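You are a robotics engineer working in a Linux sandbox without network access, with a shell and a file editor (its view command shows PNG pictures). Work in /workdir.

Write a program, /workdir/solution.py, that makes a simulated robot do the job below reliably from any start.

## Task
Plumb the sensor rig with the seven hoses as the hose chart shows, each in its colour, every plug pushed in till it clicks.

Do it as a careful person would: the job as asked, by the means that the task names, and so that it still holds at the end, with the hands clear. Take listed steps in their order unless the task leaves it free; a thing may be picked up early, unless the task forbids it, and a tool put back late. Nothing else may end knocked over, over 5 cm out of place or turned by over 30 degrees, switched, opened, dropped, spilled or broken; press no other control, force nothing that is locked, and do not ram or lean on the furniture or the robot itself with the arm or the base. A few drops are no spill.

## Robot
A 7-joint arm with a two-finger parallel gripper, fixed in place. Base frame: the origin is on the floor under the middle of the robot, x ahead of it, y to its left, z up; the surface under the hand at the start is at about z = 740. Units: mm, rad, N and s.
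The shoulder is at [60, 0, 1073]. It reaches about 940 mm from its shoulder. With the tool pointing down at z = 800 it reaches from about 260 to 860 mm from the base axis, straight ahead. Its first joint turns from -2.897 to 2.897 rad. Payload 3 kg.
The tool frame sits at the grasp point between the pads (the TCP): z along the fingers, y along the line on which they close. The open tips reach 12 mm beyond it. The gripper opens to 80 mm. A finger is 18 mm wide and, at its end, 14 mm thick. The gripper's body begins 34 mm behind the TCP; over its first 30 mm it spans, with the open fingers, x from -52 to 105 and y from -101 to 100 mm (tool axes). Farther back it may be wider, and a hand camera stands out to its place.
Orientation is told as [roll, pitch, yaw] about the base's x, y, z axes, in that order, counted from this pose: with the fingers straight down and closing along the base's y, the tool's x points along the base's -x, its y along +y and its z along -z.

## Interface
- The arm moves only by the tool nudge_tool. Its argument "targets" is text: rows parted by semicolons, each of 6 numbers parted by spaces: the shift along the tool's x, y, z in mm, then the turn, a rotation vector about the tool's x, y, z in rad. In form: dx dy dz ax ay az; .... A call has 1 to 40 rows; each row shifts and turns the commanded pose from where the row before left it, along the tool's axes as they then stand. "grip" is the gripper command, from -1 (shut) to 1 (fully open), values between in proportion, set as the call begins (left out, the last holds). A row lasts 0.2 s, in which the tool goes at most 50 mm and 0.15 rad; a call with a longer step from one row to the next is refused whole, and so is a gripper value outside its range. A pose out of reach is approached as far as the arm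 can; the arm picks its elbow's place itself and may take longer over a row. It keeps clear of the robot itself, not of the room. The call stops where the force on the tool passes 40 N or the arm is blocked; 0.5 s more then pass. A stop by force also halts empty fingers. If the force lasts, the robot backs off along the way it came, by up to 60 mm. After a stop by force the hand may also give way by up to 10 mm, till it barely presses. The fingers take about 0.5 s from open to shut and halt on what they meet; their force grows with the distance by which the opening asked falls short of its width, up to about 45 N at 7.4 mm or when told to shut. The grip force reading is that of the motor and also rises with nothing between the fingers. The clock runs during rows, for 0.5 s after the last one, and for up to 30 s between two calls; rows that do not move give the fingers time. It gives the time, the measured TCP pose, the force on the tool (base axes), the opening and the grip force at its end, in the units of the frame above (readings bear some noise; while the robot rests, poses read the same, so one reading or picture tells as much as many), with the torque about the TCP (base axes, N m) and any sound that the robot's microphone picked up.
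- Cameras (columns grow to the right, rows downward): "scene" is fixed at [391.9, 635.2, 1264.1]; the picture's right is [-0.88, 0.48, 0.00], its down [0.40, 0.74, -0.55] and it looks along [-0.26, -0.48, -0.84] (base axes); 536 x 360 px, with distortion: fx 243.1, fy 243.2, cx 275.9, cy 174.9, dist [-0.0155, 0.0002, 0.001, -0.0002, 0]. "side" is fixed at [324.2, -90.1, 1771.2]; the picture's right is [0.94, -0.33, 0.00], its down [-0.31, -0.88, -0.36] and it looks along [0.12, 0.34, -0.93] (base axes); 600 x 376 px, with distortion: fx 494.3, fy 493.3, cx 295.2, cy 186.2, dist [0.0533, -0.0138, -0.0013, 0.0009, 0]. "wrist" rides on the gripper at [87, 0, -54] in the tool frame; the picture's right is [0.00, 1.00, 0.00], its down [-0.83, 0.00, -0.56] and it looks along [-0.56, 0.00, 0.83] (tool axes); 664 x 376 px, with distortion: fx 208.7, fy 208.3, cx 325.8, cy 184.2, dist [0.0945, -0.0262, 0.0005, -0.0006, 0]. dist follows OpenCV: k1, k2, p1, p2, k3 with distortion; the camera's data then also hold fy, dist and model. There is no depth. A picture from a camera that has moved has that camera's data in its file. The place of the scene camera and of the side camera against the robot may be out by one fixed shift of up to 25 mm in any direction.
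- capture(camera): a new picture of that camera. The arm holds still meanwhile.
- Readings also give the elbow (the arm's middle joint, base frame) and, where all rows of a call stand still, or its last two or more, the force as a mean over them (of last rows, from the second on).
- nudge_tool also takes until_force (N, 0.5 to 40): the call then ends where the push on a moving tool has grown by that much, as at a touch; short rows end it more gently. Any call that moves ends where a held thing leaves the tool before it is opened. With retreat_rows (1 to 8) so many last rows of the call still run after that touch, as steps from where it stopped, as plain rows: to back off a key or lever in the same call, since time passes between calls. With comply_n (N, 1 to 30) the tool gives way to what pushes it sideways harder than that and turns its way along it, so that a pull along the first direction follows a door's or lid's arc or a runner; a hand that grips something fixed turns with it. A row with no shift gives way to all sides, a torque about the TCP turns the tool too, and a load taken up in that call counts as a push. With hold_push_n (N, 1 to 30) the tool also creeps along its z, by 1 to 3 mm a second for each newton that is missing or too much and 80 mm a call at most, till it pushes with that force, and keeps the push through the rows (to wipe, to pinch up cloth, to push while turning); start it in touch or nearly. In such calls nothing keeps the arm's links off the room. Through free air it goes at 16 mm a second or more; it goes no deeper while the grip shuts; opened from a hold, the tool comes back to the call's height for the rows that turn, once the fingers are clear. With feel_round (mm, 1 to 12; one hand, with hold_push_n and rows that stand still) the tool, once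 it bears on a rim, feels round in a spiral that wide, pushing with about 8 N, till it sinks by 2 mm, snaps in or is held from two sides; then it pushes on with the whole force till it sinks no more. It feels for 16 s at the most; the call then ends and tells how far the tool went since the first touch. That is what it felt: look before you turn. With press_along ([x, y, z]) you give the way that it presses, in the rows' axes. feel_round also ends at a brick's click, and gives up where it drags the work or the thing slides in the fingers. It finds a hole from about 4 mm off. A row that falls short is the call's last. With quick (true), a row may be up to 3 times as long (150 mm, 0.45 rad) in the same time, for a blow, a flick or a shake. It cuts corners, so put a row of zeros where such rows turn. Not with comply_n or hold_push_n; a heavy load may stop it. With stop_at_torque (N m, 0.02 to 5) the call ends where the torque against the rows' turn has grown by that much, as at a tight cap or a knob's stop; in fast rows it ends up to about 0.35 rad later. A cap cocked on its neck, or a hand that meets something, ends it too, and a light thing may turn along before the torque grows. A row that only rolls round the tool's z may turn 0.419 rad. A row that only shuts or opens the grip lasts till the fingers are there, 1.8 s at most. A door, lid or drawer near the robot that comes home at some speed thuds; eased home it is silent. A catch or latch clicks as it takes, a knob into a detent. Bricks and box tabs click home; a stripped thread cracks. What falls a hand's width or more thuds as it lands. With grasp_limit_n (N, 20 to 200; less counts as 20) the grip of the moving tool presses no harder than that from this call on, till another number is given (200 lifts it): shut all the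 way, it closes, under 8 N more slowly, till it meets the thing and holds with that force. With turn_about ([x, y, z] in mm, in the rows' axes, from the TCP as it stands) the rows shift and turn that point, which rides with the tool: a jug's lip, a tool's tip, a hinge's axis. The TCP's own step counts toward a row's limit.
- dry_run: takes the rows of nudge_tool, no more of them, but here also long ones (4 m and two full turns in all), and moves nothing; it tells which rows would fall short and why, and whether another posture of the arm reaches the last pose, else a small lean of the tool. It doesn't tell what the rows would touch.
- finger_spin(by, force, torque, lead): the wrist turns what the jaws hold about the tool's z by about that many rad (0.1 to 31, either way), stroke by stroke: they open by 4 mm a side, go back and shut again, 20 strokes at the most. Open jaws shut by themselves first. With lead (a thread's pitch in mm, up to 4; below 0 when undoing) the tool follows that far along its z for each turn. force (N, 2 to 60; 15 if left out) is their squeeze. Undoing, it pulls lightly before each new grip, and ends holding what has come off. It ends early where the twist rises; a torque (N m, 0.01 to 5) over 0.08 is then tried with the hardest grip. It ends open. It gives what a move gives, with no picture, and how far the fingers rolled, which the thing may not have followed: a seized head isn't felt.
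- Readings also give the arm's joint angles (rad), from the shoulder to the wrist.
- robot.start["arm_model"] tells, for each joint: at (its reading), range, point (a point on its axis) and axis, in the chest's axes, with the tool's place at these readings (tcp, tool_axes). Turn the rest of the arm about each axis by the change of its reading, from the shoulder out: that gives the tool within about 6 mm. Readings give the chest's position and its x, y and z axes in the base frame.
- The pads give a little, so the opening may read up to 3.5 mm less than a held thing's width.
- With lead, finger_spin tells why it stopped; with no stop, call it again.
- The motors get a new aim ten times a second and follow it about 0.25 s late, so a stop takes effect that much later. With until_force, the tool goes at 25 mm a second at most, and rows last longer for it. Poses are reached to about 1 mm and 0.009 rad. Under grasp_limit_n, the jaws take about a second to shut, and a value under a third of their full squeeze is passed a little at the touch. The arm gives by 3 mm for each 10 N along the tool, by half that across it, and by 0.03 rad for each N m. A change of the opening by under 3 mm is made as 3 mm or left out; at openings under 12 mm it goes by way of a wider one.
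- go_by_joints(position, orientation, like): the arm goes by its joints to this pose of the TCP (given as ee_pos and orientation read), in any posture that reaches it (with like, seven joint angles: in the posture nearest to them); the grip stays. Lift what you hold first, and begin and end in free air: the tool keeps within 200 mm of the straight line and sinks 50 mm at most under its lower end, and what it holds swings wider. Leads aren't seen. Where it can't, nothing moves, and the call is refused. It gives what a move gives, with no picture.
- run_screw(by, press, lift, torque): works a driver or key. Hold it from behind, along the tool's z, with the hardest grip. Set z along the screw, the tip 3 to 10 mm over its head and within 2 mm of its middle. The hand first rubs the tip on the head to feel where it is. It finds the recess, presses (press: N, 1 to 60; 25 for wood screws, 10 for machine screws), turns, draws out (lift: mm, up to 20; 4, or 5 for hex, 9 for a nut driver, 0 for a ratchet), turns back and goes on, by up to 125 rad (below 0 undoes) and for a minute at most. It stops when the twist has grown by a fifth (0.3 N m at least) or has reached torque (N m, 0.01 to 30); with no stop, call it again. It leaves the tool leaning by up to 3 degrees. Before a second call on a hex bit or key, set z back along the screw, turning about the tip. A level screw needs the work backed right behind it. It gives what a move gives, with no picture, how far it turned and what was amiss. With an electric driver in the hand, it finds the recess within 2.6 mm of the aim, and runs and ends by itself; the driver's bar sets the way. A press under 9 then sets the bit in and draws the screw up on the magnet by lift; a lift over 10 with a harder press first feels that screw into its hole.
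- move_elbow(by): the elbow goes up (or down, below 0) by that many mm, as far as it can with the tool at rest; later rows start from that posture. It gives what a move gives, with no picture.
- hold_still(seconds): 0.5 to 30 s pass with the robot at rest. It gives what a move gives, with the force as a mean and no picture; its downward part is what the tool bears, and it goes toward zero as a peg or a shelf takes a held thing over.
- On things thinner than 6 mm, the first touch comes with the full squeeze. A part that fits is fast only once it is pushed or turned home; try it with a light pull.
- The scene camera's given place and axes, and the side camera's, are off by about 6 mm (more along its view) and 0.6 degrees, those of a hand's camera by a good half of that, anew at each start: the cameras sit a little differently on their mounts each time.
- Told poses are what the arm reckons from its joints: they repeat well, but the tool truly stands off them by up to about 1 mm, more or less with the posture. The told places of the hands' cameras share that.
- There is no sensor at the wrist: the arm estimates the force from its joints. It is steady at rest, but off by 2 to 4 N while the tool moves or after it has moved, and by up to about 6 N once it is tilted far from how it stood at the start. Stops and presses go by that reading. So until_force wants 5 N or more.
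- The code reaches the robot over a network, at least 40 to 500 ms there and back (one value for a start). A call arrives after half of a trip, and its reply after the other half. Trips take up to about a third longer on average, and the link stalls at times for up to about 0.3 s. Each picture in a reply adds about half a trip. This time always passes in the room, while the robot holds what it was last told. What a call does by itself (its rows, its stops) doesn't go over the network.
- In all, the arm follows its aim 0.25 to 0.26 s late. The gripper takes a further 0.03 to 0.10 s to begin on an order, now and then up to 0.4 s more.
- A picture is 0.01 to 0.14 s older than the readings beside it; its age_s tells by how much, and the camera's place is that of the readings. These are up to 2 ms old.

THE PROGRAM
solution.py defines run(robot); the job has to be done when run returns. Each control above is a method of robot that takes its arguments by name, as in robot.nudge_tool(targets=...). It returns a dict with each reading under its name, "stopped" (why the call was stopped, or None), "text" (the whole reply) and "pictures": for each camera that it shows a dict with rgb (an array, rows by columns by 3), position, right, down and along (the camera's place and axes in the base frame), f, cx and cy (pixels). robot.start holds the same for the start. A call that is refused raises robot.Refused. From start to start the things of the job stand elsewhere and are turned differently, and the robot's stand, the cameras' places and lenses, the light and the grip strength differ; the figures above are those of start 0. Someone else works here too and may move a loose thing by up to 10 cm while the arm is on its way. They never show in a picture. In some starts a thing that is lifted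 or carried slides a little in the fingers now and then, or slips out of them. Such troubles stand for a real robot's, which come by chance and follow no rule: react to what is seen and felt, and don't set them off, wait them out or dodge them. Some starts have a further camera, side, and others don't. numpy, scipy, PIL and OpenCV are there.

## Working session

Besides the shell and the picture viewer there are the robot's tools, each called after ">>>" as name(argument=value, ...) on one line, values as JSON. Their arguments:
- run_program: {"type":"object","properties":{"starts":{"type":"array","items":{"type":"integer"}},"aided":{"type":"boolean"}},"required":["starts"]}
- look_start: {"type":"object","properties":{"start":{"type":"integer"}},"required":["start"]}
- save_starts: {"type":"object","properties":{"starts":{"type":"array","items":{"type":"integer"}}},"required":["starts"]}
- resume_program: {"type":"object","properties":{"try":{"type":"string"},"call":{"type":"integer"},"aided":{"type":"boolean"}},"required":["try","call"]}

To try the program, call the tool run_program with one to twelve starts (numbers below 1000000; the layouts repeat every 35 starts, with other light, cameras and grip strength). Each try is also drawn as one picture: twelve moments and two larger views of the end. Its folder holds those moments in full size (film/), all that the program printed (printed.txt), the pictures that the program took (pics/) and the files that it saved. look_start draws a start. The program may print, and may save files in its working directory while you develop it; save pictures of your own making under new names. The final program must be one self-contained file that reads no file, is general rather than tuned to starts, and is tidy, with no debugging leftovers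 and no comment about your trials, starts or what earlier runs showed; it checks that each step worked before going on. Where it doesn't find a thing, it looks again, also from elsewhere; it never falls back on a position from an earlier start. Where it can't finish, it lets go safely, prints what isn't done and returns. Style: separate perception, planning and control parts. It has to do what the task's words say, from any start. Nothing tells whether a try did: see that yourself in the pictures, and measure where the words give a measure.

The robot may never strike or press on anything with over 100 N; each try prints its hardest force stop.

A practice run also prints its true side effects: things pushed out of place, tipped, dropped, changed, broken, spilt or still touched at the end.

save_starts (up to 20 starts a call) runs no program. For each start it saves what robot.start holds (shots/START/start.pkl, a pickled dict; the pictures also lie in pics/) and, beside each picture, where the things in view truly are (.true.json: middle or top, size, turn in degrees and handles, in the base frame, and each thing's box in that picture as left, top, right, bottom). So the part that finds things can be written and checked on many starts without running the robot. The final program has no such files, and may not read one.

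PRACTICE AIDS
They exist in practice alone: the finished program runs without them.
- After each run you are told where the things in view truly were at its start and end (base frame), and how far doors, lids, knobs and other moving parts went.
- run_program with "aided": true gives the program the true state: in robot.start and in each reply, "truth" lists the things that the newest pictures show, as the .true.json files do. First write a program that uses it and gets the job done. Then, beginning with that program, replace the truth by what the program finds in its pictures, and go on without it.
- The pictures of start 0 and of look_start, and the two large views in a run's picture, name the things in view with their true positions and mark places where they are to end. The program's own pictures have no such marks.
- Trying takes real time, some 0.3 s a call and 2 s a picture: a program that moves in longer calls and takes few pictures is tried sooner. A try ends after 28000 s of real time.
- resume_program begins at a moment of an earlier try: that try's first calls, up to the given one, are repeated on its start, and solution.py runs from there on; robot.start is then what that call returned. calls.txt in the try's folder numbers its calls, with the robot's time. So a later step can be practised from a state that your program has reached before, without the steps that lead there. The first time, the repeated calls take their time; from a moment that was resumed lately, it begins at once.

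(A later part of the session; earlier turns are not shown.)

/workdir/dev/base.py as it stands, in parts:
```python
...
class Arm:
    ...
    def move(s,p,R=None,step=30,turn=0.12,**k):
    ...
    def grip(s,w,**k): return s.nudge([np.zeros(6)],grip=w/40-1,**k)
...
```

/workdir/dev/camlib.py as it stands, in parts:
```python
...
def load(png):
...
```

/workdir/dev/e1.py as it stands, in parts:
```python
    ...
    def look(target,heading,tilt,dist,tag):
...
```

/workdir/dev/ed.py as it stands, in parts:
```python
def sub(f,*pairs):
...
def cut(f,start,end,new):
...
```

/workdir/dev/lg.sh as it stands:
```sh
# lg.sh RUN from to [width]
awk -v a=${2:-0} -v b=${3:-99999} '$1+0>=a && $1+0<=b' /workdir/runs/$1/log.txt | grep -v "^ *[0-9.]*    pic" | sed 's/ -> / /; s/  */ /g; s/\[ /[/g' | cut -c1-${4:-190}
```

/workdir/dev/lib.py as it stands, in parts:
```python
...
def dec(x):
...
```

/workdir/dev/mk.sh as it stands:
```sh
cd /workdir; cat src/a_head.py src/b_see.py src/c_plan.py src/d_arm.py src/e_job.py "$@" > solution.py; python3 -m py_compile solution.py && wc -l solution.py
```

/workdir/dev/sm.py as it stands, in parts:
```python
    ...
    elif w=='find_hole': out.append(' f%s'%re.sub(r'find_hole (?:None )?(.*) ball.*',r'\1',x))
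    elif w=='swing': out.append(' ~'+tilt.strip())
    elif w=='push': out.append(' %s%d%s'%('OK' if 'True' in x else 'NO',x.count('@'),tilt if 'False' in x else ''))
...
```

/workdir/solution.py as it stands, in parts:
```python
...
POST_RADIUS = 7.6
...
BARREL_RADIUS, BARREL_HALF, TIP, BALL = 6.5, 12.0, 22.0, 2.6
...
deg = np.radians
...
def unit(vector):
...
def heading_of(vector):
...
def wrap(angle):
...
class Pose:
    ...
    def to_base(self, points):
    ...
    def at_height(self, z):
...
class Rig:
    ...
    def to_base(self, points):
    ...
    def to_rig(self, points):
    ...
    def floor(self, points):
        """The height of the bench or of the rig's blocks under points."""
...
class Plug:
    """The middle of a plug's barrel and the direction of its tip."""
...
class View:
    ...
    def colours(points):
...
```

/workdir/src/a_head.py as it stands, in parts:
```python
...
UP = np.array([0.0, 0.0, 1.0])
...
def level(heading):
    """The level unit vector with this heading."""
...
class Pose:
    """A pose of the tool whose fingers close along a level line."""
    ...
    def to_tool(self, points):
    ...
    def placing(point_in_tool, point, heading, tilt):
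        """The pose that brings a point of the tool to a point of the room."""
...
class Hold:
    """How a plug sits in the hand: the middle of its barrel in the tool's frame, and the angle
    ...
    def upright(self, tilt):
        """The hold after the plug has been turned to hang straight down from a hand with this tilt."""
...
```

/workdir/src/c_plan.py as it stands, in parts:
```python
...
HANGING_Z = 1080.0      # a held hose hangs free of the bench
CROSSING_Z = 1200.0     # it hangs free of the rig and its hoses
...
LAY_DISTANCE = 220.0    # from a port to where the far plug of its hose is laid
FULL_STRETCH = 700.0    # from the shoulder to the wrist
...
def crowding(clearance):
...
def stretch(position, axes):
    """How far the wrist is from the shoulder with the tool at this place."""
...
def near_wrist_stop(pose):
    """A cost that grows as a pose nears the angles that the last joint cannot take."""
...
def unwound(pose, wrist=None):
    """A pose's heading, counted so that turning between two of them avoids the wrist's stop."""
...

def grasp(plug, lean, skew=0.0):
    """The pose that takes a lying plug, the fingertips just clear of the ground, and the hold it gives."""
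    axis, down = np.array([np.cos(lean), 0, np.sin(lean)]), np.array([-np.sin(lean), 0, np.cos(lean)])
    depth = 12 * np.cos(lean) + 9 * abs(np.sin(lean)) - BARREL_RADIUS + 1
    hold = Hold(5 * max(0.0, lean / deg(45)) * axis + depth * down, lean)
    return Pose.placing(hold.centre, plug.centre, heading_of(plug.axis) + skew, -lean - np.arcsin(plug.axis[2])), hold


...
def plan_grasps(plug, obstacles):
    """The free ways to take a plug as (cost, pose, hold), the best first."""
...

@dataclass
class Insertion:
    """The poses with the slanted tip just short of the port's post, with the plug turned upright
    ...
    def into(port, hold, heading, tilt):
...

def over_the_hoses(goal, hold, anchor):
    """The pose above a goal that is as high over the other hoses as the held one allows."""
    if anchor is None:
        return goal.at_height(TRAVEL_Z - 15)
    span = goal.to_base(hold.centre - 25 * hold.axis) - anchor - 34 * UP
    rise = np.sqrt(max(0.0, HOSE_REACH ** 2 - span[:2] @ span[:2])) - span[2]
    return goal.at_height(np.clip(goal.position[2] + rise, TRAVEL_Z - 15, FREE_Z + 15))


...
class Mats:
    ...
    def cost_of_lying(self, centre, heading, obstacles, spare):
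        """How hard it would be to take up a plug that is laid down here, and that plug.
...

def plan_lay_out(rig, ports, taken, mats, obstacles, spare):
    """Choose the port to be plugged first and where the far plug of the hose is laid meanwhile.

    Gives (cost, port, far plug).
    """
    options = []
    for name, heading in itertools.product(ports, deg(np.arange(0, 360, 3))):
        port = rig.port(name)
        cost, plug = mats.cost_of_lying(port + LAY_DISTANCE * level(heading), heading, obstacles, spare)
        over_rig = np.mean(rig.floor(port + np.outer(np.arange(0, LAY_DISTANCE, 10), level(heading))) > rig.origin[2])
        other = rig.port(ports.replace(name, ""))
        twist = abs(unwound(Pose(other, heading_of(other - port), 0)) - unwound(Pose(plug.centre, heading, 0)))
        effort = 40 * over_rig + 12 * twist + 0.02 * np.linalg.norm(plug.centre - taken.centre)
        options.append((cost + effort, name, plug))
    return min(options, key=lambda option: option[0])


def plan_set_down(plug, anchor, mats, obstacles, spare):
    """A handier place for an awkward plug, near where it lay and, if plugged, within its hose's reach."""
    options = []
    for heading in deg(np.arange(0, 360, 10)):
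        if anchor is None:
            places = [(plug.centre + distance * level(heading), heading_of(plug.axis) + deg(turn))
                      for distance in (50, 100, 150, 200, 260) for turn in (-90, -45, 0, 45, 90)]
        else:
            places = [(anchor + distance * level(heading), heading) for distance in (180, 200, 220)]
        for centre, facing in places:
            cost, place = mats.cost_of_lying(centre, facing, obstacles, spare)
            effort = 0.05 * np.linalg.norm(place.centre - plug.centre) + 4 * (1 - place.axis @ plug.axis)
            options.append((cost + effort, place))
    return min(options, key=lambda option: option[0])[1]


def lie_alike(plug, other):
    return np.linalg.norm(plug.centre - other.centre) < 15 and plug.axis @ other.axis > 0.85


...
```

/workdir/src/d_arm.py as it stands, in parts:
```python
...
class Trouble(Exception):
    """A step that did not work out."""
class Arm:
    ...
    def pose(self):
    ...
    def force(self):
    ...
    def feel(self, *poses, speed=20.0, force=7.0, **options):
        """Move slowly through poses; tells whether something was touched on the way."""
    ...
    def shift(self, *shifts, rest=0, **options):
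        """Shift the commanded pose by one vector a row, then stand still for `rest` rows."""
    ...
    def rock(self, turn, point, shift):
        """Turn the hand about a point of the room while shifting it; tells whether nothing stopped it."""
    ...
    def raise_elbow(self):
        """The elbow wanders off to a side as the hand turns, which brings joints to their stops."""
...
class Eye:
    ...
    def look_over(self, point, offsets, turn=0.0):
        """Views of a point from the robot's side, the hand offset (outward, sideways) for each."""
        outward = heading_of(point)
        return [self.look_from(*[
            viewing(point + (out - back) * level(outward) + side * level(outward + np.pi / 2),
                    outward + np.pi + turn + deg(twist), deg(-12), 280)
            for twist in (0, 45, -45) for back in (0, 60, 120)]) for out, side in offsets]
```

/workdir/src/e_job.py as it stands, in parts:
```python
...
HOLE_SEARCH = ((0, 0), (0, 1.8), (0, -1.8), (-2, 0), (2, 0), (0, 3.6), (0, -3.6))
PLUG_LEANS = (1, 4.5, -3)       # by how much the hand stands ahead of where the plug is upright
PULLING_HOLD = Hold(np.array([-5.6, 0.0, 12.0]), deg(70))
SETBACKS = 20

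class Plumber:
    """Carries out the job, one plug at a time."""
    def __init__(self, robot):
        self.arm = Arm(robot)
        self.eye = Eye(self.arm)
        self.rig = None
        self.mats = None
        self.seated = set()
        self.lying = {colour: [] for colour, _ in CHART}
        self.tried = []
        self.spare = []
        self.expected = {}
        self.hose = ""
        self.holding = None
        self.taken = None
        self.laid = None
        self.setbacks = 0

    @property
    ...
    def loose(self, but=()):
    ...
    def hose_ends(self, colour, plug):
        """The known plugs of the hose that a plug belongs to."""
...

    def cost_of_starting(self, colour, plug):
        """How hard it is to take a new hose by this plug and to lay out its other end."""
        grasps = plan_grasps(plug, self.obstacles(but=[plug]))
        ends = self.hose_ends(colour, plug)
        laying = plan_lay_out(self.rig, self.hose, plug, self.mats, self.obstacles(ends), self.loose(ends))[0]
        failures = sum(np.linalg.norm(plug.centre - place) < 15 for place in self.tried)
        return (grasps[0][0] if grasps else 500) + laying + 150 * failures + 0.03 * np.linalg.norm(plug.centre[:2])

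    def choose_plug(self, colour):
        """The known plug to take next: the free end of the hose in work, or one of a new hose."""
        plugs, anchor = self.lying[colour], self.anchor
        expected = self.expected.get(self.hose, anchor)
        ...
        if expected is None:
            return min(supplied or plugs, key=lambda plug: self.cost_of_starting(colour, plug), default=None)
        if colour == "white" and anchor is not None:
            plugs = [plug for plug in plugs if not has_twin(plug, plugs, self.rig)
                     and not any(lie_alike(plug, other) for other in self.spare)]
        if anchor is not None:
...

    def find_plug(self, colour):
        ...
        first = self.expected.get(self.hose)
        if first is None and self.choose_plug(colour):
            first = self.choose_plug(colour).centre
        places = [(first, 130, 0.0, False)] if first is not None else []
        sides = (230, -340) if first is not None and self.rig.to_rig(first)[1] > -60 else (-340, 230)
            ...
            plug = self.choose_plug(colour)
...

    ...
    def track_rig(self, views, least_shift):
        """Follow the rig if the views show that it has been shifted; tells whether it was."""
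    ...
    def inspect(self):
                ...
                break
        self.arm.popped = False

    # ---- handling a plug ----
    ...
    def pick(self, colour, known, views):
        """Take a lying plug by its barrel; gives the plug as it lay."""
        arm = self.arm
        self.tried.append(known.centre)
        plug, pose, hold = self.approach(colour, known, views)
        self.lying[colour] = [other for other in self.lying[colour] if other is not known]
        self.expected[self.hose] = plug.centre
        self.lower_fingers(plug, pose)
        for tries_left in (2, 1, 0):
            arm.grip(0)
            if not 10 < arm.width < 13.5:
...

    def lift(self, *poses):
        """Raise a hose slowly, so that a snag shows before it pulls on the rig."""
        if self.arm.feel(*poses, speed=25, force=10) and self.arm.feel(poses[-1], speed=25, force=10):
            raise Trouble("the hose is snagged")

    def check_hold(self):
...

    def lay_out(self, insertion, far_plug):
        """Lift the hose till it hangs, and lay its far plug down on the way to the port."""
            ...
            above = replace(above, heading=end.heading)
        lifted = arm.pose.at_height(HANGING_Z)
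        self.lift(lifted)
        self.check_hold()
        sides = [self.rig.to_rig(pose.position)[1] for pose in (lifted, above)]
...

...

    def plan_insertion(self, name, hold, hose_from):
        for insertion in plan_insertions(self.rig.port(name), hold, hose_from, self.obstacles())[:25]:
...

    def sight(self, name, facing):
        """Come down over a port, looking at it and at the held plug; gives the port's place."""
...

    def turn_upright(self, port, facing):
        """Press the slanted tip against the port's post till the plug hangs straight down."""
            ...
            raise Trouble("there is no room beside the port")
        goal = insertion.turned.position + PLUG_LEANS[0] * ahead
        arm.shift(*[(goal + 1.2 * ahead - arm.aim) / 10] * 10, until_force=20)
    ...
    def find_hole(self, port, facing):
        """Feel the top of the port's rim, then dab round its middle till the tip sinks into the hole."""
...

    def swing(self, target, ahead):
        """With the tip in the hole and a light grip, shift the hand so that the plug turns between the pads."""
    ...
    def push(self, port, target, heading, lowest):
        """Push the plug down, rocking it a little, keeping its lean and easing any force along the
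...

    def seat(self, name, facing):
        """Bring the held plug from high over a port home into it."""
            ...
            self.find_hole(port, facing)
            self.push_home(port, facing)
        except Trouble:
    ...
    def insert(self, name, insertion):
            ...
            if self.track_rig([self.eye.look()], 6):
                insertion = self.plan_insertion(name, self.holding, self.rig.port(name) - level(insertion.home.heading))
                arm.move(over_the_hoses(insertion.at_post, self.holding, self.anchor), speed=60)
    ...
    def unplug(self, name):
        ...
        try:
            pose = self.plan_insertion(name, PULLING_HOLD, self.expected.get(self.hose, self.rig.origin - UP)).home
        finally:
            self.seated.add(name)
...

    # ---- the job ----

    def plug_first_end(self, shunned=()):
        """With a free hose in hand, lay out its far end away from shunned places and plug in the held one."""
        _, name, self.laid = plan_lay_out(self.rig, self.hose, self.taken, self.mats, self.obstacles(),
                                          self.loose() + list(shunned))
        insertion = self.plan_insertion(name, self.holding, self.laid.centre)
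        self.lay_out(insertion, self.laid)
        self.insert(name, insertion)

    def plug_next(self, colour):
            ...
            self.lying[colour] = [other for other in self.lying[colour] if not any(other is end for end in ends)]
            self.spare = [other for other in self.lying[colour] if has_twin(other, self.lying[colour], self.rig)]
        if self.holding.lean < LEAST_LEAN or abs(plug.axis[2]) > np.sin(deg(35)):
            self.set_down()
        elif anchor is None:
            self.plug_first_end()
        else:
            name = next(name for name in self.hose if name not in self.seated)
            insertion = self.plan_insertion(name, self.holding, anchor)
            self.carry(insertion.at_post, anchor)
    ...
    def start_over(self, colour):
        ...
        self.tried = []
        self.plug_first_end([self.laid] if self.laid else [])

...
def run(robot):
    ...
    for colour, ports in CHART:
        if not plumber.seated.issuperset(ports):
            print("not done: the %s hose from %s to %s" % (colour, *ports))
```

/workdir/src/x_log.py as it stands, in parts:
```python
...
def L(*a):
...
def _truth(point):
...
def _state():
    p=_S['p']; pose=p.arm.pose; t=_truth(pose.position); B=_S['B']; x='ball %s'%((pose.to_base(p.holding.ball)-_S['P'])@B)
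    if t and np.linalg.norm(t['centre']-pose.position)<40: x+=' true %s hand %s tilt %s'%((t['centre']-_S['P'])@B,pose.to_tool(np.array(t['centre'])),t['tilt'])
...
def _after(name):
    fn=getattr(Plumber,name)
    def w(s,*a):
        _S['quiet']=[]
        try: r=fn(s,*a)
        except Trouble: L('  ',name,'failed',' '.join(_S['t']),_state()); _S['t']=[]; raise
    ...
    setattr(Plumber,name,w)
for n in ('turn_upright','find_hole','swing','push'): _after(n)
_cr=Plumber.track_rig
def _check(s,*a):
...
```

```bash
cd /workdir; cp -r src src_030; cat > dev/go_regrip.py <<'E'
def go(p,args):
    name,ins=args; arm=p.arm; facing=(ins.home.heading,ins.home.tilt)
    arm.raise_elbow(); p.track_rig([p.eye.look()],6)
    port=p.sight(name,facing); p.turn_upright(port,facing); p.find_hole(port,facing)
    B=_S['B']; a=level(facing[0]); l=level(facing[0]+np.pi/2)
    def st(tag=''):
        t=_truth(arm.pose.position); c=np.array(t['centre'])
        L('ST',tag,'tcp',((arm.pose.position-port)@B),'c',((c-port)@B),'hand',arm.pose.to_tool(c),'t',t['tilt'],'F',(arm.force@B).round(),arm.width,arm.clicked)
    lowest=Insertion.into(port,p.holding,*facing).home.position[2]-6
    p.holding=p.holding.upright(facing[1]); arm.clicked=False
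    p.push(port,port+a,facing[0],lowest); st('pushed')
    for _ in range(3): arm.shift(UP*0.3*arm.force[2],rest=2); st('eased')
    arm.grip(18); arm.shift(rest=3); st('open')
    p.eye.look()
    p.holding=Hold(np.array([-1.5,0,11.]),np.pi/2-facing[1])
    side=(arm.pose.position-port)@l
    arm.move(Pose.placing(p.holding.centre,port+side*l+14*UP,*facing),speed=15); st('moved')
    arm.grip(0); arm.shift(rest=2); st('shut')
    for i in range(9):
        arm.shift(UP*-1,UP*-1,rest=2); st('push')
        if arm.clicked: break
    arm.shift(UP*0.4*arm.force[2]); arm.grip(22); st('end')
E
python3 dev/res.py 030_start31 152 insert dev/go_regrip.py; sh dev/mk.sh src/x_log.py src/x_resume.py
```

```text
1777 solution.py
```

>>> resume_program(try="030_start31", call=152, aided=true)

```text
start 31: the program ran to its end; ended at 349 s after 39 calls; force stops 0; side effects: rig hose white2 is still touched; picture: runs/031_start31/film.png
truly, at the start (base frame, mm): red hose middle [205.0, 539.0, 751.0]; red hose plug middle [245.0, 454.0, 754.0], turned 37.0 degrees; red hose plug middle [275.0, 477.0, 754.0], turned -143.0 degrees; white hose middle [783.0, 124.0, 751.0]; white hose plug middle [707.0, 180.0, 754.0], turned -138.0 degrees; white hose plug middle [736.0, 206.0, 754.0], turned 41.0 degrees; white hose middle [715.0, 64.0, 751.0]; white hose plug middle [640.0, 121.0, 754.0], turned -138.0 degrees; white hose plug middle [668.0, 146.0, 754.0], turned 41.0 degrees; white hose middle [648.0, 5.0, 751.0]; white hose plug middle [572.0, 61.0, 754.0], turned -138.0 degrees; white hose plug middle [601.0, 87.0, 754.0], turned 41.0 degrees; yellow hose middle [147.0, 495.0, 751.0]; yellow hose plug middle [188.0, 410.0, 754.0], turned -141.0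 degrees; yellow hose plug middle [218.0, 433.0, 754.0], turned -142.0 degrees; green hose middle [320.0, 625.0, 751.0]
truly, at the end (base frame, mm): red hose middle [205.0, 539.0, 751.0]; red hose plug middle [245.0, 454.0, 754.0], turned 37.0 degrees; red hose plug middle [275.0, 477.0, 754.0], turned -143.0 degrees; white hose middle [783.0, 124.0, 751.0]; white hose plug middle [707.0, 180.0, 754.0], turned -138.0 degrees; white hose plug middle [736.0, 206.0, 754.0], turned 41.0 degrees; white hose middle [559.0, 213.0, 815.0]; white hose plug middle [622.0, 252.0, 810.0], turned 43.0 degrees; white hose plug middle [625.0, 146.0, 757.0], turned -100.0 degrees; white hose middle [622.0, 313.0, 837.0]; white hose plug middle [594.0, 292.0, 809.0], turned 179.0 degrees; white hose plug middle [561.0, 343.0, 809.0], turned 93.0 degrees; yellow hose middle [147.0, 495.0, 751.0]; yellow hose plug middle [188.0, 410.0, 754.0], turned -141.0 degrees; yellow hose plug middle [218.0, 433.0, 754.0], turned -142.0 degrees; green hose middle [320.0, 625.0, 751.0]
seated FG
```

```bash
cd /workdir; r=$(ls runs | tail -1); sh dev/lg.sh $r 0 9999 230
```

```text
 297.6 elbow q [-0. 0.6 0.6 1.7 -0.4 1.3 -3.2] skew 0.46 > q [0.1 0.6 0.4 1.7 -0.3 1.3 -3.2] skew 0.32 
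 300.9 sight slide -1.3 y -0.6 score 0.40 port 0.92 [-0.3 0.8 0. ] pic 3
 310.0 turn_upright None Hold([-6.4 -0.6 10.7] 74) ball [-9.9 0.9 6.2] true [-9.1 0.2 24.1] hand [-6.2 0.1 12.2] tilt 8 F [1.3 -0.8 0.1] 
 319.8 find_hole None 0.9 1.6 ball [-0.2 0.9 0.1] true [0.9 -0.3 18.1] hand [-6. 0.6 12.1] tilt 5 F [0. -0.4 1.5] 
 333.9 push True ball [0.7 0.5 -6.6] true [0.9 -0.3 11.1] hand [-5. 0.3 12.1] tilt 5 F [2.1 0.6 23.8] 11@27 16@26 21@26 22@26 23@25 24@25 27@24 25@24 24@23 24@21
 333.9 ST pushed tcp [9.9 -0.9 20.9] c [1.2 -1.1 11.1] hand [-5. 0.3 12.1] t 5 F [2. 1. 24.] 11.7 True
 335.2 ST eased tcp [9.8 -0.9 20.8] c [0.5 -0.5 11.1] hand [-5.5 -0.4 12.3] t 5 F [5. -2. 10.] 11.7 True
 336.5 ST eased tcp [9.7 -0.8 20.8] c [0.5 -0.5 11.1] hand [-5.5 -0.3 12.2] t 5 F [7. -2. 4.] 11.7 True
 337.9 ST eased tcp [9.4 -0.8 20.9] c [-0.2 -1.3 11.1] hand [-5.7 0.5 12.4] t 4 F [7. -2. 1.] 11.7 True
 341.2 ST open tcp [9.4 -0.9 20.9] c [-0.2 -1.3 11.1] hand [-5.7 0.3 12.4] t 3 F [0. -1. 2.] 17.6 True
 342.8 ST moved tcp [4. -1.1 24. ] c [-0.2 -1.3 11.1] hand [0.5 0.2 13.5] t 3 F [1. -1. 2.] 17.6 True
 345.0 ST shut tcp [3.9 -1.4 24. ] c [-0.2 -1.3 11.1] hand [0.6 -0.1 13.5] t 3 F [0. -1. 2.] 11.7 True
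 346.6 ST push tcp [3.9 -1.3 24. ] c [-0.2 -1.3 11.1] hand [0.6 -0.1 13.5] t 3 F [-1. -1. 6.] 11.7 True
 348.5 ST end tcp [4.1 -1.2 25. ] c [-0.2 -1.3 11.1] hand [0.8 0.1 14.5] t 3 F [1. -0. 1.] 21.4 True
```

```bash
cd /workdir; cat > /tmp/e32.py <<'E'
exec(open('/workdir/dev/ed.py').read())
cut('c_plan.py','@dataclass\nclass Insertion','def over_the_hoses','''def firm_hold(tilt):
    """The hold on a plug that stands upright well inside the pads of a hand with this tilt."""
    return Hold(np.array([-2.0, 0.0, 11.5]), np.pi / 2 - tilt)


@dataclass
class Insertion:
    """The poses with the slanted tip just short of the port's post, with the plug turned upright
    against the post, with the plug home, and with the plug home in a firm hold."""
    at_post: Pose
    turned: Pose
    home: Pose
    firm: Pose

    @staticmethod
    def into(port, hold, heading, tilt):
        upright = hold.upright(tilt)
        touching = port - (POST_RADIUS + BALL) * level(heading) - 3.5 * UP
        return Insertion(Pose.placing(hold.ball, touching - 4.5 * level(heading), heading, tilt),
                         Pose.placing(upright.ball, touching, heading, tilt),
                         Pose.placing(upright.centre, port + UP * BARREL_HALF, heading, tilt),
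                         Pose.placing(firm_hold(tilt).centre, port + UP * BARREL_HALF, heading, tilt))


def insertions(port, hold, obstacles):
    """The free ways to plug into a port as (cost, insertion)."""
    options = []
    for heading, tilt in itertools.product(deg(np.arange(0, 360, 10)), (10, 15, 20, 25, 30)):
        insertion = Insertion.into(port, hold, heading, deg(tilt))
        clearance = obstacles.clearance(insertion.home, 22.0)
        if clearance > 1 and stretch(insertion.home.position, insertion.home.axes) < FULL_STRETCH - 8:
            clearance = min(clearance, obstacles.clearance(insertion.at_post, 12.0) + 2,
                            obstacles.clearance(insertion.firm, 22.0) + 1)
            if clearance > 1:
                options.append((1.2 * abs(tilt - 21) + crowding(clearance) + near_wrist_stop(insertion.home), insertion))
    return options


def off_line(heading, trailing):
    """By how many degrees a hand with this heading is turned from having the hose trail behind it."""
    return np.degrees(wrap(heading - trailing - np.pi))


def dragging(heading, trailing, curl):
    """A cost for how much plugging in with this heading drags at a far plug that is laid towards `trailing`.

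    A hose keeps the curl that it was supplied with; a turn against the curl does little harm.
    """
    turn = off_line(heading, trailing)
    with_curl = np.maximum(0, turn * curl - 15) if curl else 0.6 * np.maximum(0, abs(turn) - 30)
    return 0.1 * abs(turn) + with_curl + 0.7 * np.maximum(0, abs(turn) - 80)


''')
cut('c_plan.py','def plan_lay_out','def plan_set_down','''def plan_lay_out(rig, ways_in, taken, curl, mats, obstacles, spare):
    """Choose the port to be plugged first and where the far plug of the hose is laid meanwhile.

    `ways_in` holds the insertions for each of the hose's two ports. Gives (cost, port, far plug).
    """
    options = []
    for name, other in itertools.permutations(ways_in):
        port, second = rig.port(name), rig.port(other)
        costs, headings = np.array([(cost, way.home.heading) for cost, way in ways_in[name]] or [(500, 0)]).T
        for heading in deg(np.arange(0, 360, 3)):
            cost, plug = mats.cost_of_lying(port + LAY_DISTANCE * level(heading), heading, obstacles, spare)
            line = port + np.outer(np.arange(0, LAY_DISTANCE, 10), level(heading))
            twist = abs(unwound(Pose(second, heading_of(second - port), 0)) - unwound(Pose(plug.centre, heading, 0)))
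            effort = (40 * np.mean(rig.floor(line) > rig.origin[2]) + 12 * twist
                      + 0.02 * np.linalg.norm(plug.centre - taken.centre))
            options.append((cost + effort + np.min(costs + dragging(headings, heading, curl)), name, plug))
    return min(options, key=lambda option: option[0])


''')
cut('c_plan.py','def lie_alike',None,'''def facing_rig(plug, rig):
    return plug.axis @ unit(rig.origin - plug.centre)


def has_twin(plug, plugs, rig):
    """Whether a plug still lies as supplied: beside the other end of its hose, facing the rig."""
    return facing_rig(plug, rig) > 0.3 and any(
        other is not plug and other.axis @ plug.axis > 0.85 and np.linalg.norm(other.centre - plug.centre) < 60
        for other in plugs)


def curl_of(plug, plugs):
    """1 or -1 if the other end of a plug's hose lies alongside on its left or right, else 0."""
    for other in plugs:
        if other.axis @ plug.axis > 0.85 and 20 < np.linalg.norm(other.centre - plug.centre) < 45:
            return np.sign(np.cross(plug.axis, other.centre - plug.centre)[2])
    return 0
''')
sub('d_arm.py','for back in (0, 60, 120)]','for back in (0, 60, 120, 200, 280)]')
sub('e_job.py','''        self.spare = []
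''','','''            self.spare = [other for other in self.lying[colour] if has_twin(other, self.lying[colour], self.rig)]
''','','''not has_twin(plug, plugs, self.rig)
                     and not any(lie_alike(plug, other) for other in self.spare)]''','''not has_twin(plug, plugs, self.rig) and facing_rig(plug, self.rig) < 0.7]''',
'''        self.laid = None
        self.setbacks''','''        self.laid = None
        self.stuck = set()
        self.setbacks''')
cut('e_job.py','PLUG_LEANS =','PULLING_HOLD','''OVER_TURN = 0.6         # the pads spring back by about so much after they have been made to slip
# Steps of a push as (force in N, rocking in degrees): in the hold that turned the plug, and in a firm one.
FIRST_PUSH = ((24, 0), (24, 1), (25, 1), (25, 2), (25, 0))
FIRM_PUSH = ((26, 0), (30, 0), (32, 0), (30, 1), (30, 1), (30, 2.5), (30, 2), (30, 3.5), (30, 2.5), (32, 0))
GIVE = 0.45             # of the arm along the tool, in mm for each N
''')
cut('e_job.py','PULLING_HOLD =','SETBACKS','')
cut('e_job.py','    def cost_of_starting','        plugs, anchor = self.lying','''    def ways_in(self, hold):
        obstacles = self.obstacles()
        return {name: insertions(self.rig.port(name), hold, obstacles) for name in self.hose}

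    def cost_of_starting(self, colour, plug, ways_in):
        """How hard it is to take a new hose by this plug and to lay out its other end."""
        grasps = plan_grasps(plug, self.obstacles(but=[plug]))
        ends = self.hose_ends(colour, plug)
        laying = plan_lay_out(self.rig, ways_in, plug, curl_of(plug, ends), self.mats, self.obstacles(ends), self.loose(ends))[0]
        failures = sum(np.linalg.norm(plug.centre - place) < 15 for place in self.tried)
        return (grasps[0][0] if grasps else 500) + laying + 150 * failures + 0.03 * np.linalg.norm(plug.centre[:2])

    def choose_plug(self, colour):
        """The known plug to take next: the free end of the hose in work, or one of a new hose."""
''')
sub('e_job.py','''            return min(supplied or plugs, key=lambda plug: self.cost_of_starting(colour, plug), default=None)''',
'''            ways_in = self.ways_in(lying_hold(deg(45)))
            return min(supplied or plugs, key=lambda plug: self.cost_of_starting(colour, plug, ways_in), default=None)''',
'''        if first is None and self.choose_plug(colour):
''','''        if first is None and self.lying[colour]:
''',
'''            first = self.choose_plug(colour).centre
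''','''            first = getattr(self.choose_plug(colour), "centre", None)
''',
'''        if self.arm.feel(*poses, speed=25, force=10) and self.arm.feel(poses[-1], speed=25, force=10):
            raise Trouble("the hose is snagged")
''','''        arm = self.arm
        for way in (poses, poses[-1:]):
            if arm.force[2] < -12:
                break
            if not arm.feel(*way, speed=25, force=10):
                return
        raise Trouble("the hose is snagged")
''',
'def lay_out(self, insertion, far_plug):','def lay_out(self, insertion, far_plug, lay_clear):',
'''lifted = arm.pose.at_height(HANGING_Z)
        self.lift(lifted)
''','''lifted = arm.pose.at_height(HANGING_Z)
        self.lift(lifted if lay_clear else lifted.at_height(CROSSING_Z))
''',
'goal = insertion.turned.position + PLUG_LEANS[0] * ahead','goal = insertion.turned.position + OVER_TURN * ahead')
sub('c_plan.py','''def grasp(plug, lean, skew=0.0):
    """The pose that takes a lying plug, the fingertips just clear of the ground, and the hold it gives."""
''','''def lying_hold(lean):
    """The hold on a lying plug, with the fingertips just clear of the ground."""
''','''    hold = Hold(5 * max(0.0, lean / deg(45)) * axis + depth * down, lean)
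''','''    return Hold(5 * max(0.0, lean / deg(45)) * axis + depth * down, lean)


def grasp(plug, lean, skew=0.0):
    """The pose that takes a lying plug, and the hold it gives."""
    hold = lying_hold(lean)
''')
cut('e_job.py','    def plan_insertion(','    def sight','''    def plan_insertion(self, name, hold, trailing, curl=None):
        """The best way into a port with the hose trailing towards a heading; with `curl`, to a loose far plug."""
        def total(option):
            cost, heading = option[0], option[1].home.heading
            return cost + (0.2 * abs(off_line(heading, trailing)) if curl is None else dragging(heading, trailing, curl))

        for _, insertion in sorted(insertions(self.rig.port(name), hold, self.obstacles()), key=total)[:25]:
            if self.arm.reaches(*self.arm.over(insertion.at_post), insertion.home):
                return insertion
        raise Trouble("port %s cannot be reached" % name)

''')
cut('e_job.py','    def swing(','    def seat(','''    def stand_over(self, port, ahead):
        """With the tip in the hole and a light grip, shift the hand so that the plug turns upright between the pads."""
        arm, lag = self.arm, self.lag(port, ahead)
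        way = np.sign(lag) * ahead
        arm.shift(rest=1, grip=-1, grasp_limit_n=20)
        arm.shift(*[(abs(lag) + 1) * way / 10] * 10, until_force=22)
        arm.shift(np.clip(self.lag(port, way), 0, 2.5) * way)
        arm.shift(-0.8 * way, rest=1, grip=-1, grasp_limit_n=200)

    def push(self, port, facing, steps, keep_lean):
        """Push the plug down till it clicks, rocking it a little and easing forces from the side; then let up."""
        arm, across = self.arm, np.array([level(facing[0]), level(facing[0] + np.pi / 2)])
        lowest = Pose.placing(self.holding.centre, port + UP * (BARREL_HALF - 6), *facing).position[2]
        leaning, eased = np.zeros(3), np.zeros(2)
        arm.shift(*[UP * -1.4] * 4)
        for turn, (force, angle) in enumerate(steps):
            if arm.clicked or arm.pose.position[2] < lowest:
                break
            errors = 0.2 * across @ arm.force
            if keep_lean:
                errors[0] = 0.7 * self.lag(port + OVER_TURN * across[0], across[0])
            ease = (eased + (errors - errors.clip(-0.25, 0.25)).clip(-0.7, 0.7)).clip(-3.5, 3.5) - eased
            down = np.clip(0.35 * (force - arm.force[2]), 0, 3.5)
            wanted = deg(angle) * level(facing[0] + turn * np.pi / 2)
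            if not arm.rock(wanted - leaning, port, ease @ across - UP * down):
                break
            leaning, eased = wanted, eased + ease
        arm.rock(-leaning, port, UP * GIVE * max(0.0, arm.force[2] - 2))

    def regrip(self, port, facing):
        """Let the plug stand in its port and take it again, well inside the pads."""
        arm, left = self.arm, level(facing[0] + np.pi / 2)
        arm.grip(18)
        aside = np.clip((arm.pose.position - port) @ left, -3, 3) * left
        self.holding = firm_hold(facing[1])
        arm.move(Pose.placing(self.holding.centre, port + aside + UP * (BARREL_HALF + 2), *facing), speed=15)
        arm.grip(0)
        self.check_hold()

    def draw_out(self, port):
        """Work the held plug out of its port; if the rig comes up with it instead, set that back and tell so."""
        arm, start = self.arm, self.arm.pose
        for turn in range(10):
            arm.rock(deg(3 if turn % 4 in (0, 3) else -3) * level(start.heading), port, UP * 3)
            if turn % 2 and arm.pose.position[2] > start.position[2] + 11:
                break
        if arm.force[2] > -7:
            return True
        arm.shift(*[(start.position - arm.aim) / 12] * 12)
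        return False

    def push_home(self, name, port, facing):
        """Push the plug in till it clicks, with a fresh hold each time that it sticks."""
        arm, ahead = self.arm, level(facing[0])
        self.holding = self.holding.upright(facing[1])
        arm.clicked = False
        if abs(self.lag(port, ahead)) > 2.5:
            self.stand_over(port, ahead)
        self.push(port, facing, FIRST_PUSH, keep_lean=True)
        for tries_left in (3, 2, 1, 0):
            if arm.clicked:
                return
            self.regrip(port, facing)
            if tries_left == 1 and self.draw_out(port):
                raise Trouble("the plug did not click home")
            self.push(port, facing, FIRM_PUSH, keep_lean=False)
        if not arm.clicked:
            self.stuck.add(name)

''')
sub('e_job.py','self.push_home(port, facing)','self.push_home(name, port, facing)',
'self.plan_insertion(name, self.holding, self.rig.port(name) - level(insertion.home.heading))','self.plan_insertion(name, self.holding, insertion.home.heading + np.pi)',
'''            pose = self.plan_insertion(name, PULLING_HOLD, self.expected.get(self.hose, self.rig.origin - UP)).home
''','''            pose = self.plan_insertion(name, firm_hold(deg(20)), heading_of(self.expected.get(self.hose, port) - port)).firm
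''','''        _, name, self.laid = plan_lay_out(self.rig, self.hose, self.taken, self.mats, self.obstacles(),
                                          self.loose() + list(shunned))
        insertion = self.plan_insertion(name, self.holding, self.laid.centre)
        self.lay_out(insertion, self.laid)
''','''        _, name, self.laid = plan_lay_out(self.rig, self.ways_in(self.holding), self.taken, curl, self.mats,
                                          self.obstacles(), self.loose() + list(shunned))
        insertion = self.plan_insertion(name, self.holding, heading_of(self.laid.axis), curl)
        self.lay_out(insertion, self.laid, lay_clear=curl != 0)
''','def plug_first_end(self, shunned=()):','def plug_first_end(self, curl, shunned=()):',
'            self.plug_first_end()\n','            self.plug_first_end(curl_of(plug, ends))\n',
'self.plug_first_end([self.laid] if','self.plug_first_end(0, [self.laid] if',
'self.plan_insertion(name, self.holding, anchor)','self.plan_insertion(name, self.holding, heading_of(anchor - self.rig.port(name)))',
'''        if not plumber.seated.issuperset(ports):
''','''        if not (plumber.seated - plumber.stuck).issuperset(ports):
''')
cut('e_job.py','''        arm.popped = False
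        for _ in range(9):''','    # ---- the job ----','''        if arm.width < 9 or not self.draw_out(port) or arm.width < 9:
            raise Trouble("the plug in port %s did not come out" % name)
        arm.popped = False
        self.seated.discard(name)
        self.stuck.discard(name)
        self.holding, self.taken = firm_hold(pose.tilt), Plug(port, level(pose.heading))

''')
sub('x_log.py',"('turn_upright','find_hole','swing','push')","('turn_upright','find_hole','stand_over','push','regrip','draw_out')",
"def w(s,*a):\n        _S['quiet']=[]\n        try: r=fn(s,*a)","def w(s,*a,**k):\n        _S['quiet']=[]\n        try: r=fn(s,*a,**k)",
"    p=_S['p']; pose=p.arm.pose; t=_truth(pose.position); B=_S['B']; x='ball %s'%((pose.to_base(p.holding.ball)-_S['P'])@B)",
"    p=_S['p']; pose=p.arm.pose; t=_truth(pose.position); B=_S['B']; x='ball %s'%((pose.to_base(p.holding.ball)-_S['P'])@B) if p.holding else ''",
"_cr=Plumber.track_rig","""_fp=Plumber.find_plug
def _find(s,colour):
    try: return _fp(s,colour)
    except Trouble: _where(s,colour); raise
def _where(s,colour): L('truth',[(s.rig.to_rig(np.array(t['centre'])).round().astype(int).tolist(),t['tilt']) for t in s.arm.reading.get('truth') or [] if 'plug' in t['name'] and colour in t['name']],'pic',_S['k'])
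Plumber.find_plug=_find
_sc=Plumber.scan
def _scan(s,centre,colours,*a):
    r=_sc(s,centre,colours,*a)
    if s.anchor is not None and not s.choose_plug(colours[0]): _where(s,colours[0])
    return r
Plumber.scan=_scan
_cr=Plumber.track_rig""")
E
python3 /tmp/e32.py; sed -i "s/elif w=='swing'/elif w=='regrip': out.append(' R'+tilt.strip())\n    elif w=='stand_over'/" dev/sm.py; sh dev/mk.sh src/x_log.py; python3 -m pyflakes solution.py | head -5
cat > dev/t_plan.py <<'E'
exec(open('/workdir/dev/lib.py').read())
def F(r,x): return '(%d %d h%d)'%(*r.to_rig(x.centre)[:2],np.degrees(heading_of(x.axis)-r.yaw)%360)
R={}
class A:
    def reaches(s,*a): return True
    def over(s,p): return [p]
for run in sorted(glob.glob('/workdir/runs/030_*'))[:int(sys.argv[1])]:
    run=run.split('/')[-1]; seen=set()
    for f in sorted(glob.glob('/workdir/runs/%s/state_*_plug_next.pkl'%run)):
        s=dec(pickle.load(open(f,'rb'))); st=s['st']; colour=s['args'][0]
        if st['hose'] in seen: continue
        seen.add(st['hose']); p=object.__new__(Plumber); p.__dict__.update(st); p.arm=A(); r=p.rig; t=time.time()
        k=p.choose_plug(colour); t=time.time()-t
        if k is None: continue
        ends=p.hose_ends(colour,k); curl=curl_of(k,ends); hold=lying_hold(deg(45))
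        c,name,pl=plan_lay_out(r,p.ways_in(hold),k,curl,p.mats,p.obstacles(ends),p.loose(ends))
        i=p.plan_insertion(name,hold,heading_of(pl.axis),curl).home
        R.setdefault(st['hose'],[]).append('%s:x%d%s>%s%s i%d/%d e%d'%(run[9:],r.to_rig(k.centre)[0],'RoL'[int(curl)+1],name,F(r,pl),np.degrees(i.heading-r.yaw)%360,np.degrees(i.tilt),off_line(i.heading,heading_of(pl.axis))*curl))
for k,v in R.items(): print(k,'  '.join(v))
print(t)
E
python3 dev/t_plan.py 12
```

```text
1825 solution.py
FG 23:x117R>G(162 -349 h284) i133/20 e-29  24:x-47R>G(-28 -309 h231) i133/20 e-81  25:x7R>G(33 -343 h250) i135/20 e-64  27:x89R>G(113 -356 h271) i136/20 e-45  28:x119R>G(158 -350 h283) i139/20 e-36  30:x60R>G(92 -355 h265) i140/20 e-55  31:x-40R>G(-24 -312 h233) i136/20 e-83  34:x3R>G(21 -338 h246) i140/20 e-74  43:x88R>G(120 -355 h273) i141/20 e-48  46:x65R>G(85 -355 h264) i138/20 e-54  53:x29R>G(55 -349 h256) i140/20 e-64  55:x34R>G(49 -348 h254) i138/20 e-64
HV 23:x27R>H(162 -397 h284) i163/20 e-59  24:x43R>H(-19 -364 h234) i73/14 e-19  25:x-82R>H(22 -387 h247) i135/20 e-68  27:x-1R>H(101 -404 h268) i136/20 e-48  28:x30R>H(-17 -365 h235) i69/10 e-14  30:x-29R>H(80 -402 h262) i160/20 e-78  31:x87L>H(-15 -366 h236) i356/20 e-59  34:x-86R>H(-9 -370 h237) i130/25 e-73  43:x-1R>H(108 -404 h270) i161/20 e-71  46:x-25R>H(63 -399 h258) i68/20 e9  53:x-60R>H(44 -395 h253) i140/20 e-67  55:x-55R>H(38 -393 h251) i138/20 e-67
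4A 23:x36R>A(104 -325 h290) i133/20 e-22  24:x71R>A(-14 -335 h258) i123/20 e-45  25:x50R>A(33 -339 h271) i125/20 e-34  27:x87R>A(67 -335 h280) i126/20 e-26  28:x61R>A(-45 -326 h250) i129/20 e-58  30:x92R>A(69 -335 h280) i130/20 e-30  31:x0R>A(141 -307 h301) i134/20 e-13  34:x119R>A(-3 -337 h261) i80/20 e0  43:x34R>A(74 -334 h282) i131/20 e-29  46:x10R>A(63 -336 h279) i128/20 e-29  53:x31R>A(44 -338 h274) i130/20 e-36  55:x74R>A(37 -339 h272) i128/20 e-36
2C 23:x-144L>C(35 -329 h287) i113/20 e6  24:x-109L>C(-3 -337 h276) i113/20 e17  25:x-131L>C(9 -335 h280) i115/20 e15  27:x-94L>C(32 -330 h286) i116/20 e10  28:x-82R>C(-47 -338 h265) i119/20 e-34  30:x-88L>C(23 -332 h283) i120/20 e17  31:x-180L>C(-3 -337 h277) i114/14 e17  34:x-53L>C(7 -336 h279) i120/20 e21  43:x-146L>C(16 -334 h282) i121/20 e19  46:x-131R>C(28 -331 h285) i118/20 e-13  53:x-149L>C(9 -335 h280) i120/20 e20  55:x-105L>C(14 -334 h281) i118/20 e17
1B 23:x-72L>1(-104 210 h128) i323/20 e14  24:x-38L>1(-108 206 h129) i323/20 e13  25:x-59L>1(-110 205 h130) i325/20 e14  27:x-22L>1(-82 225 h121) i276/20 e-24  28:x-48L>1(-110 205 h130) i319/20 e9  30:x-17L>1(-74 230 h118) i270/20 e-28  31:x-108L>B(186 -328 h316) i144/20 e8  34:x13L>1(-16 252 h102) i270/20 e-12  43:x-74L>1(-78 227 h120) i271/20 e-29  46:x-97L>1(-107 208 h129) i318/20 e9  53:x-77L>1(-101 212 h127) i320/20 e13  55:x-34L>1(-56 239 h113) i278/20 e-15
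3D 23:x70L>3(-75 253 h101) i283/20 e2  24:x105L>3(-80 252 h102) i283/20 e0  25:x84L>3(-82 252 h103) i285/20 e2  27:x121L>3(-83 251 h103) i286/20 e2  28:x99L>3(-81 252 h102) i278/20 e-4  30:x126L>3(-73 253 h100) i280/20 e0  31:x32L>3(32 248 h73) i264/20 e11  34:x151L>3(-46 257 h93) i270/20 e-3  43:x68L>3(-78 252 h102) i281/20 e-1  46:x44L>3(-79 252 h102) i278/20 e-4  53:x65L>3(-82 252 h103) i280/20 e-3  55:x107L>3(-76 253 h101) i278/20 e-3
PE 23:x-22L>P(0 237 h119) i223/20 e-75  24:x132R>P(-5 234 h120) i303/10 e-3  25:x-133L>P(3 239 h118) i235/20 e-63  27:x-53L>P(2 239 h118) i226/20 e-72  28:x119R>P(127 265 h84) i248/25 e15  30:x-79L>P(1 238 h118) i220/20 e-78  31:x-225o>P(61 261 h102) i233/20 e0  34:x-164R>P(1 238 h118) i301/14 e-3  43:x-52L>P(-3 235 h120) i221/20 e-79  46:x-77L>P(-3 235 h120) i228/20 e-72  53:x-111L>P(3 239 h118) i220/20 e-78  55:x-106L>P(-1 237 h119) i228/20 e-71
1.922025442123413
python3.13: No module named pyflakes
```

```bash
cd /workdir; ls; wc -l src/*.py solution.py; cat dev/mk.sh
```

```text
__pycache__
dev
pics
runs
shots
solution.py
src
src_016
src_019
src_025
src_026
src_030
start0
view
   199 src/a_head.py
   367 src/b_see.py
   328 src/c_plan.py
   191 src/d_arm.py
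   603 src/e_job.py
    29 src/x_collect.py
   137 src/x_log.py
    35 src/x_resume.py
  1825 solution.py
  3714 total
cd /workdir; cat src/a_head.py src/b_see.py src/c_plan.py src/d_arm.py src/e_job.py "$@" > solution.py; python3 -m py_compile solution.py && wc -l solution.py
```

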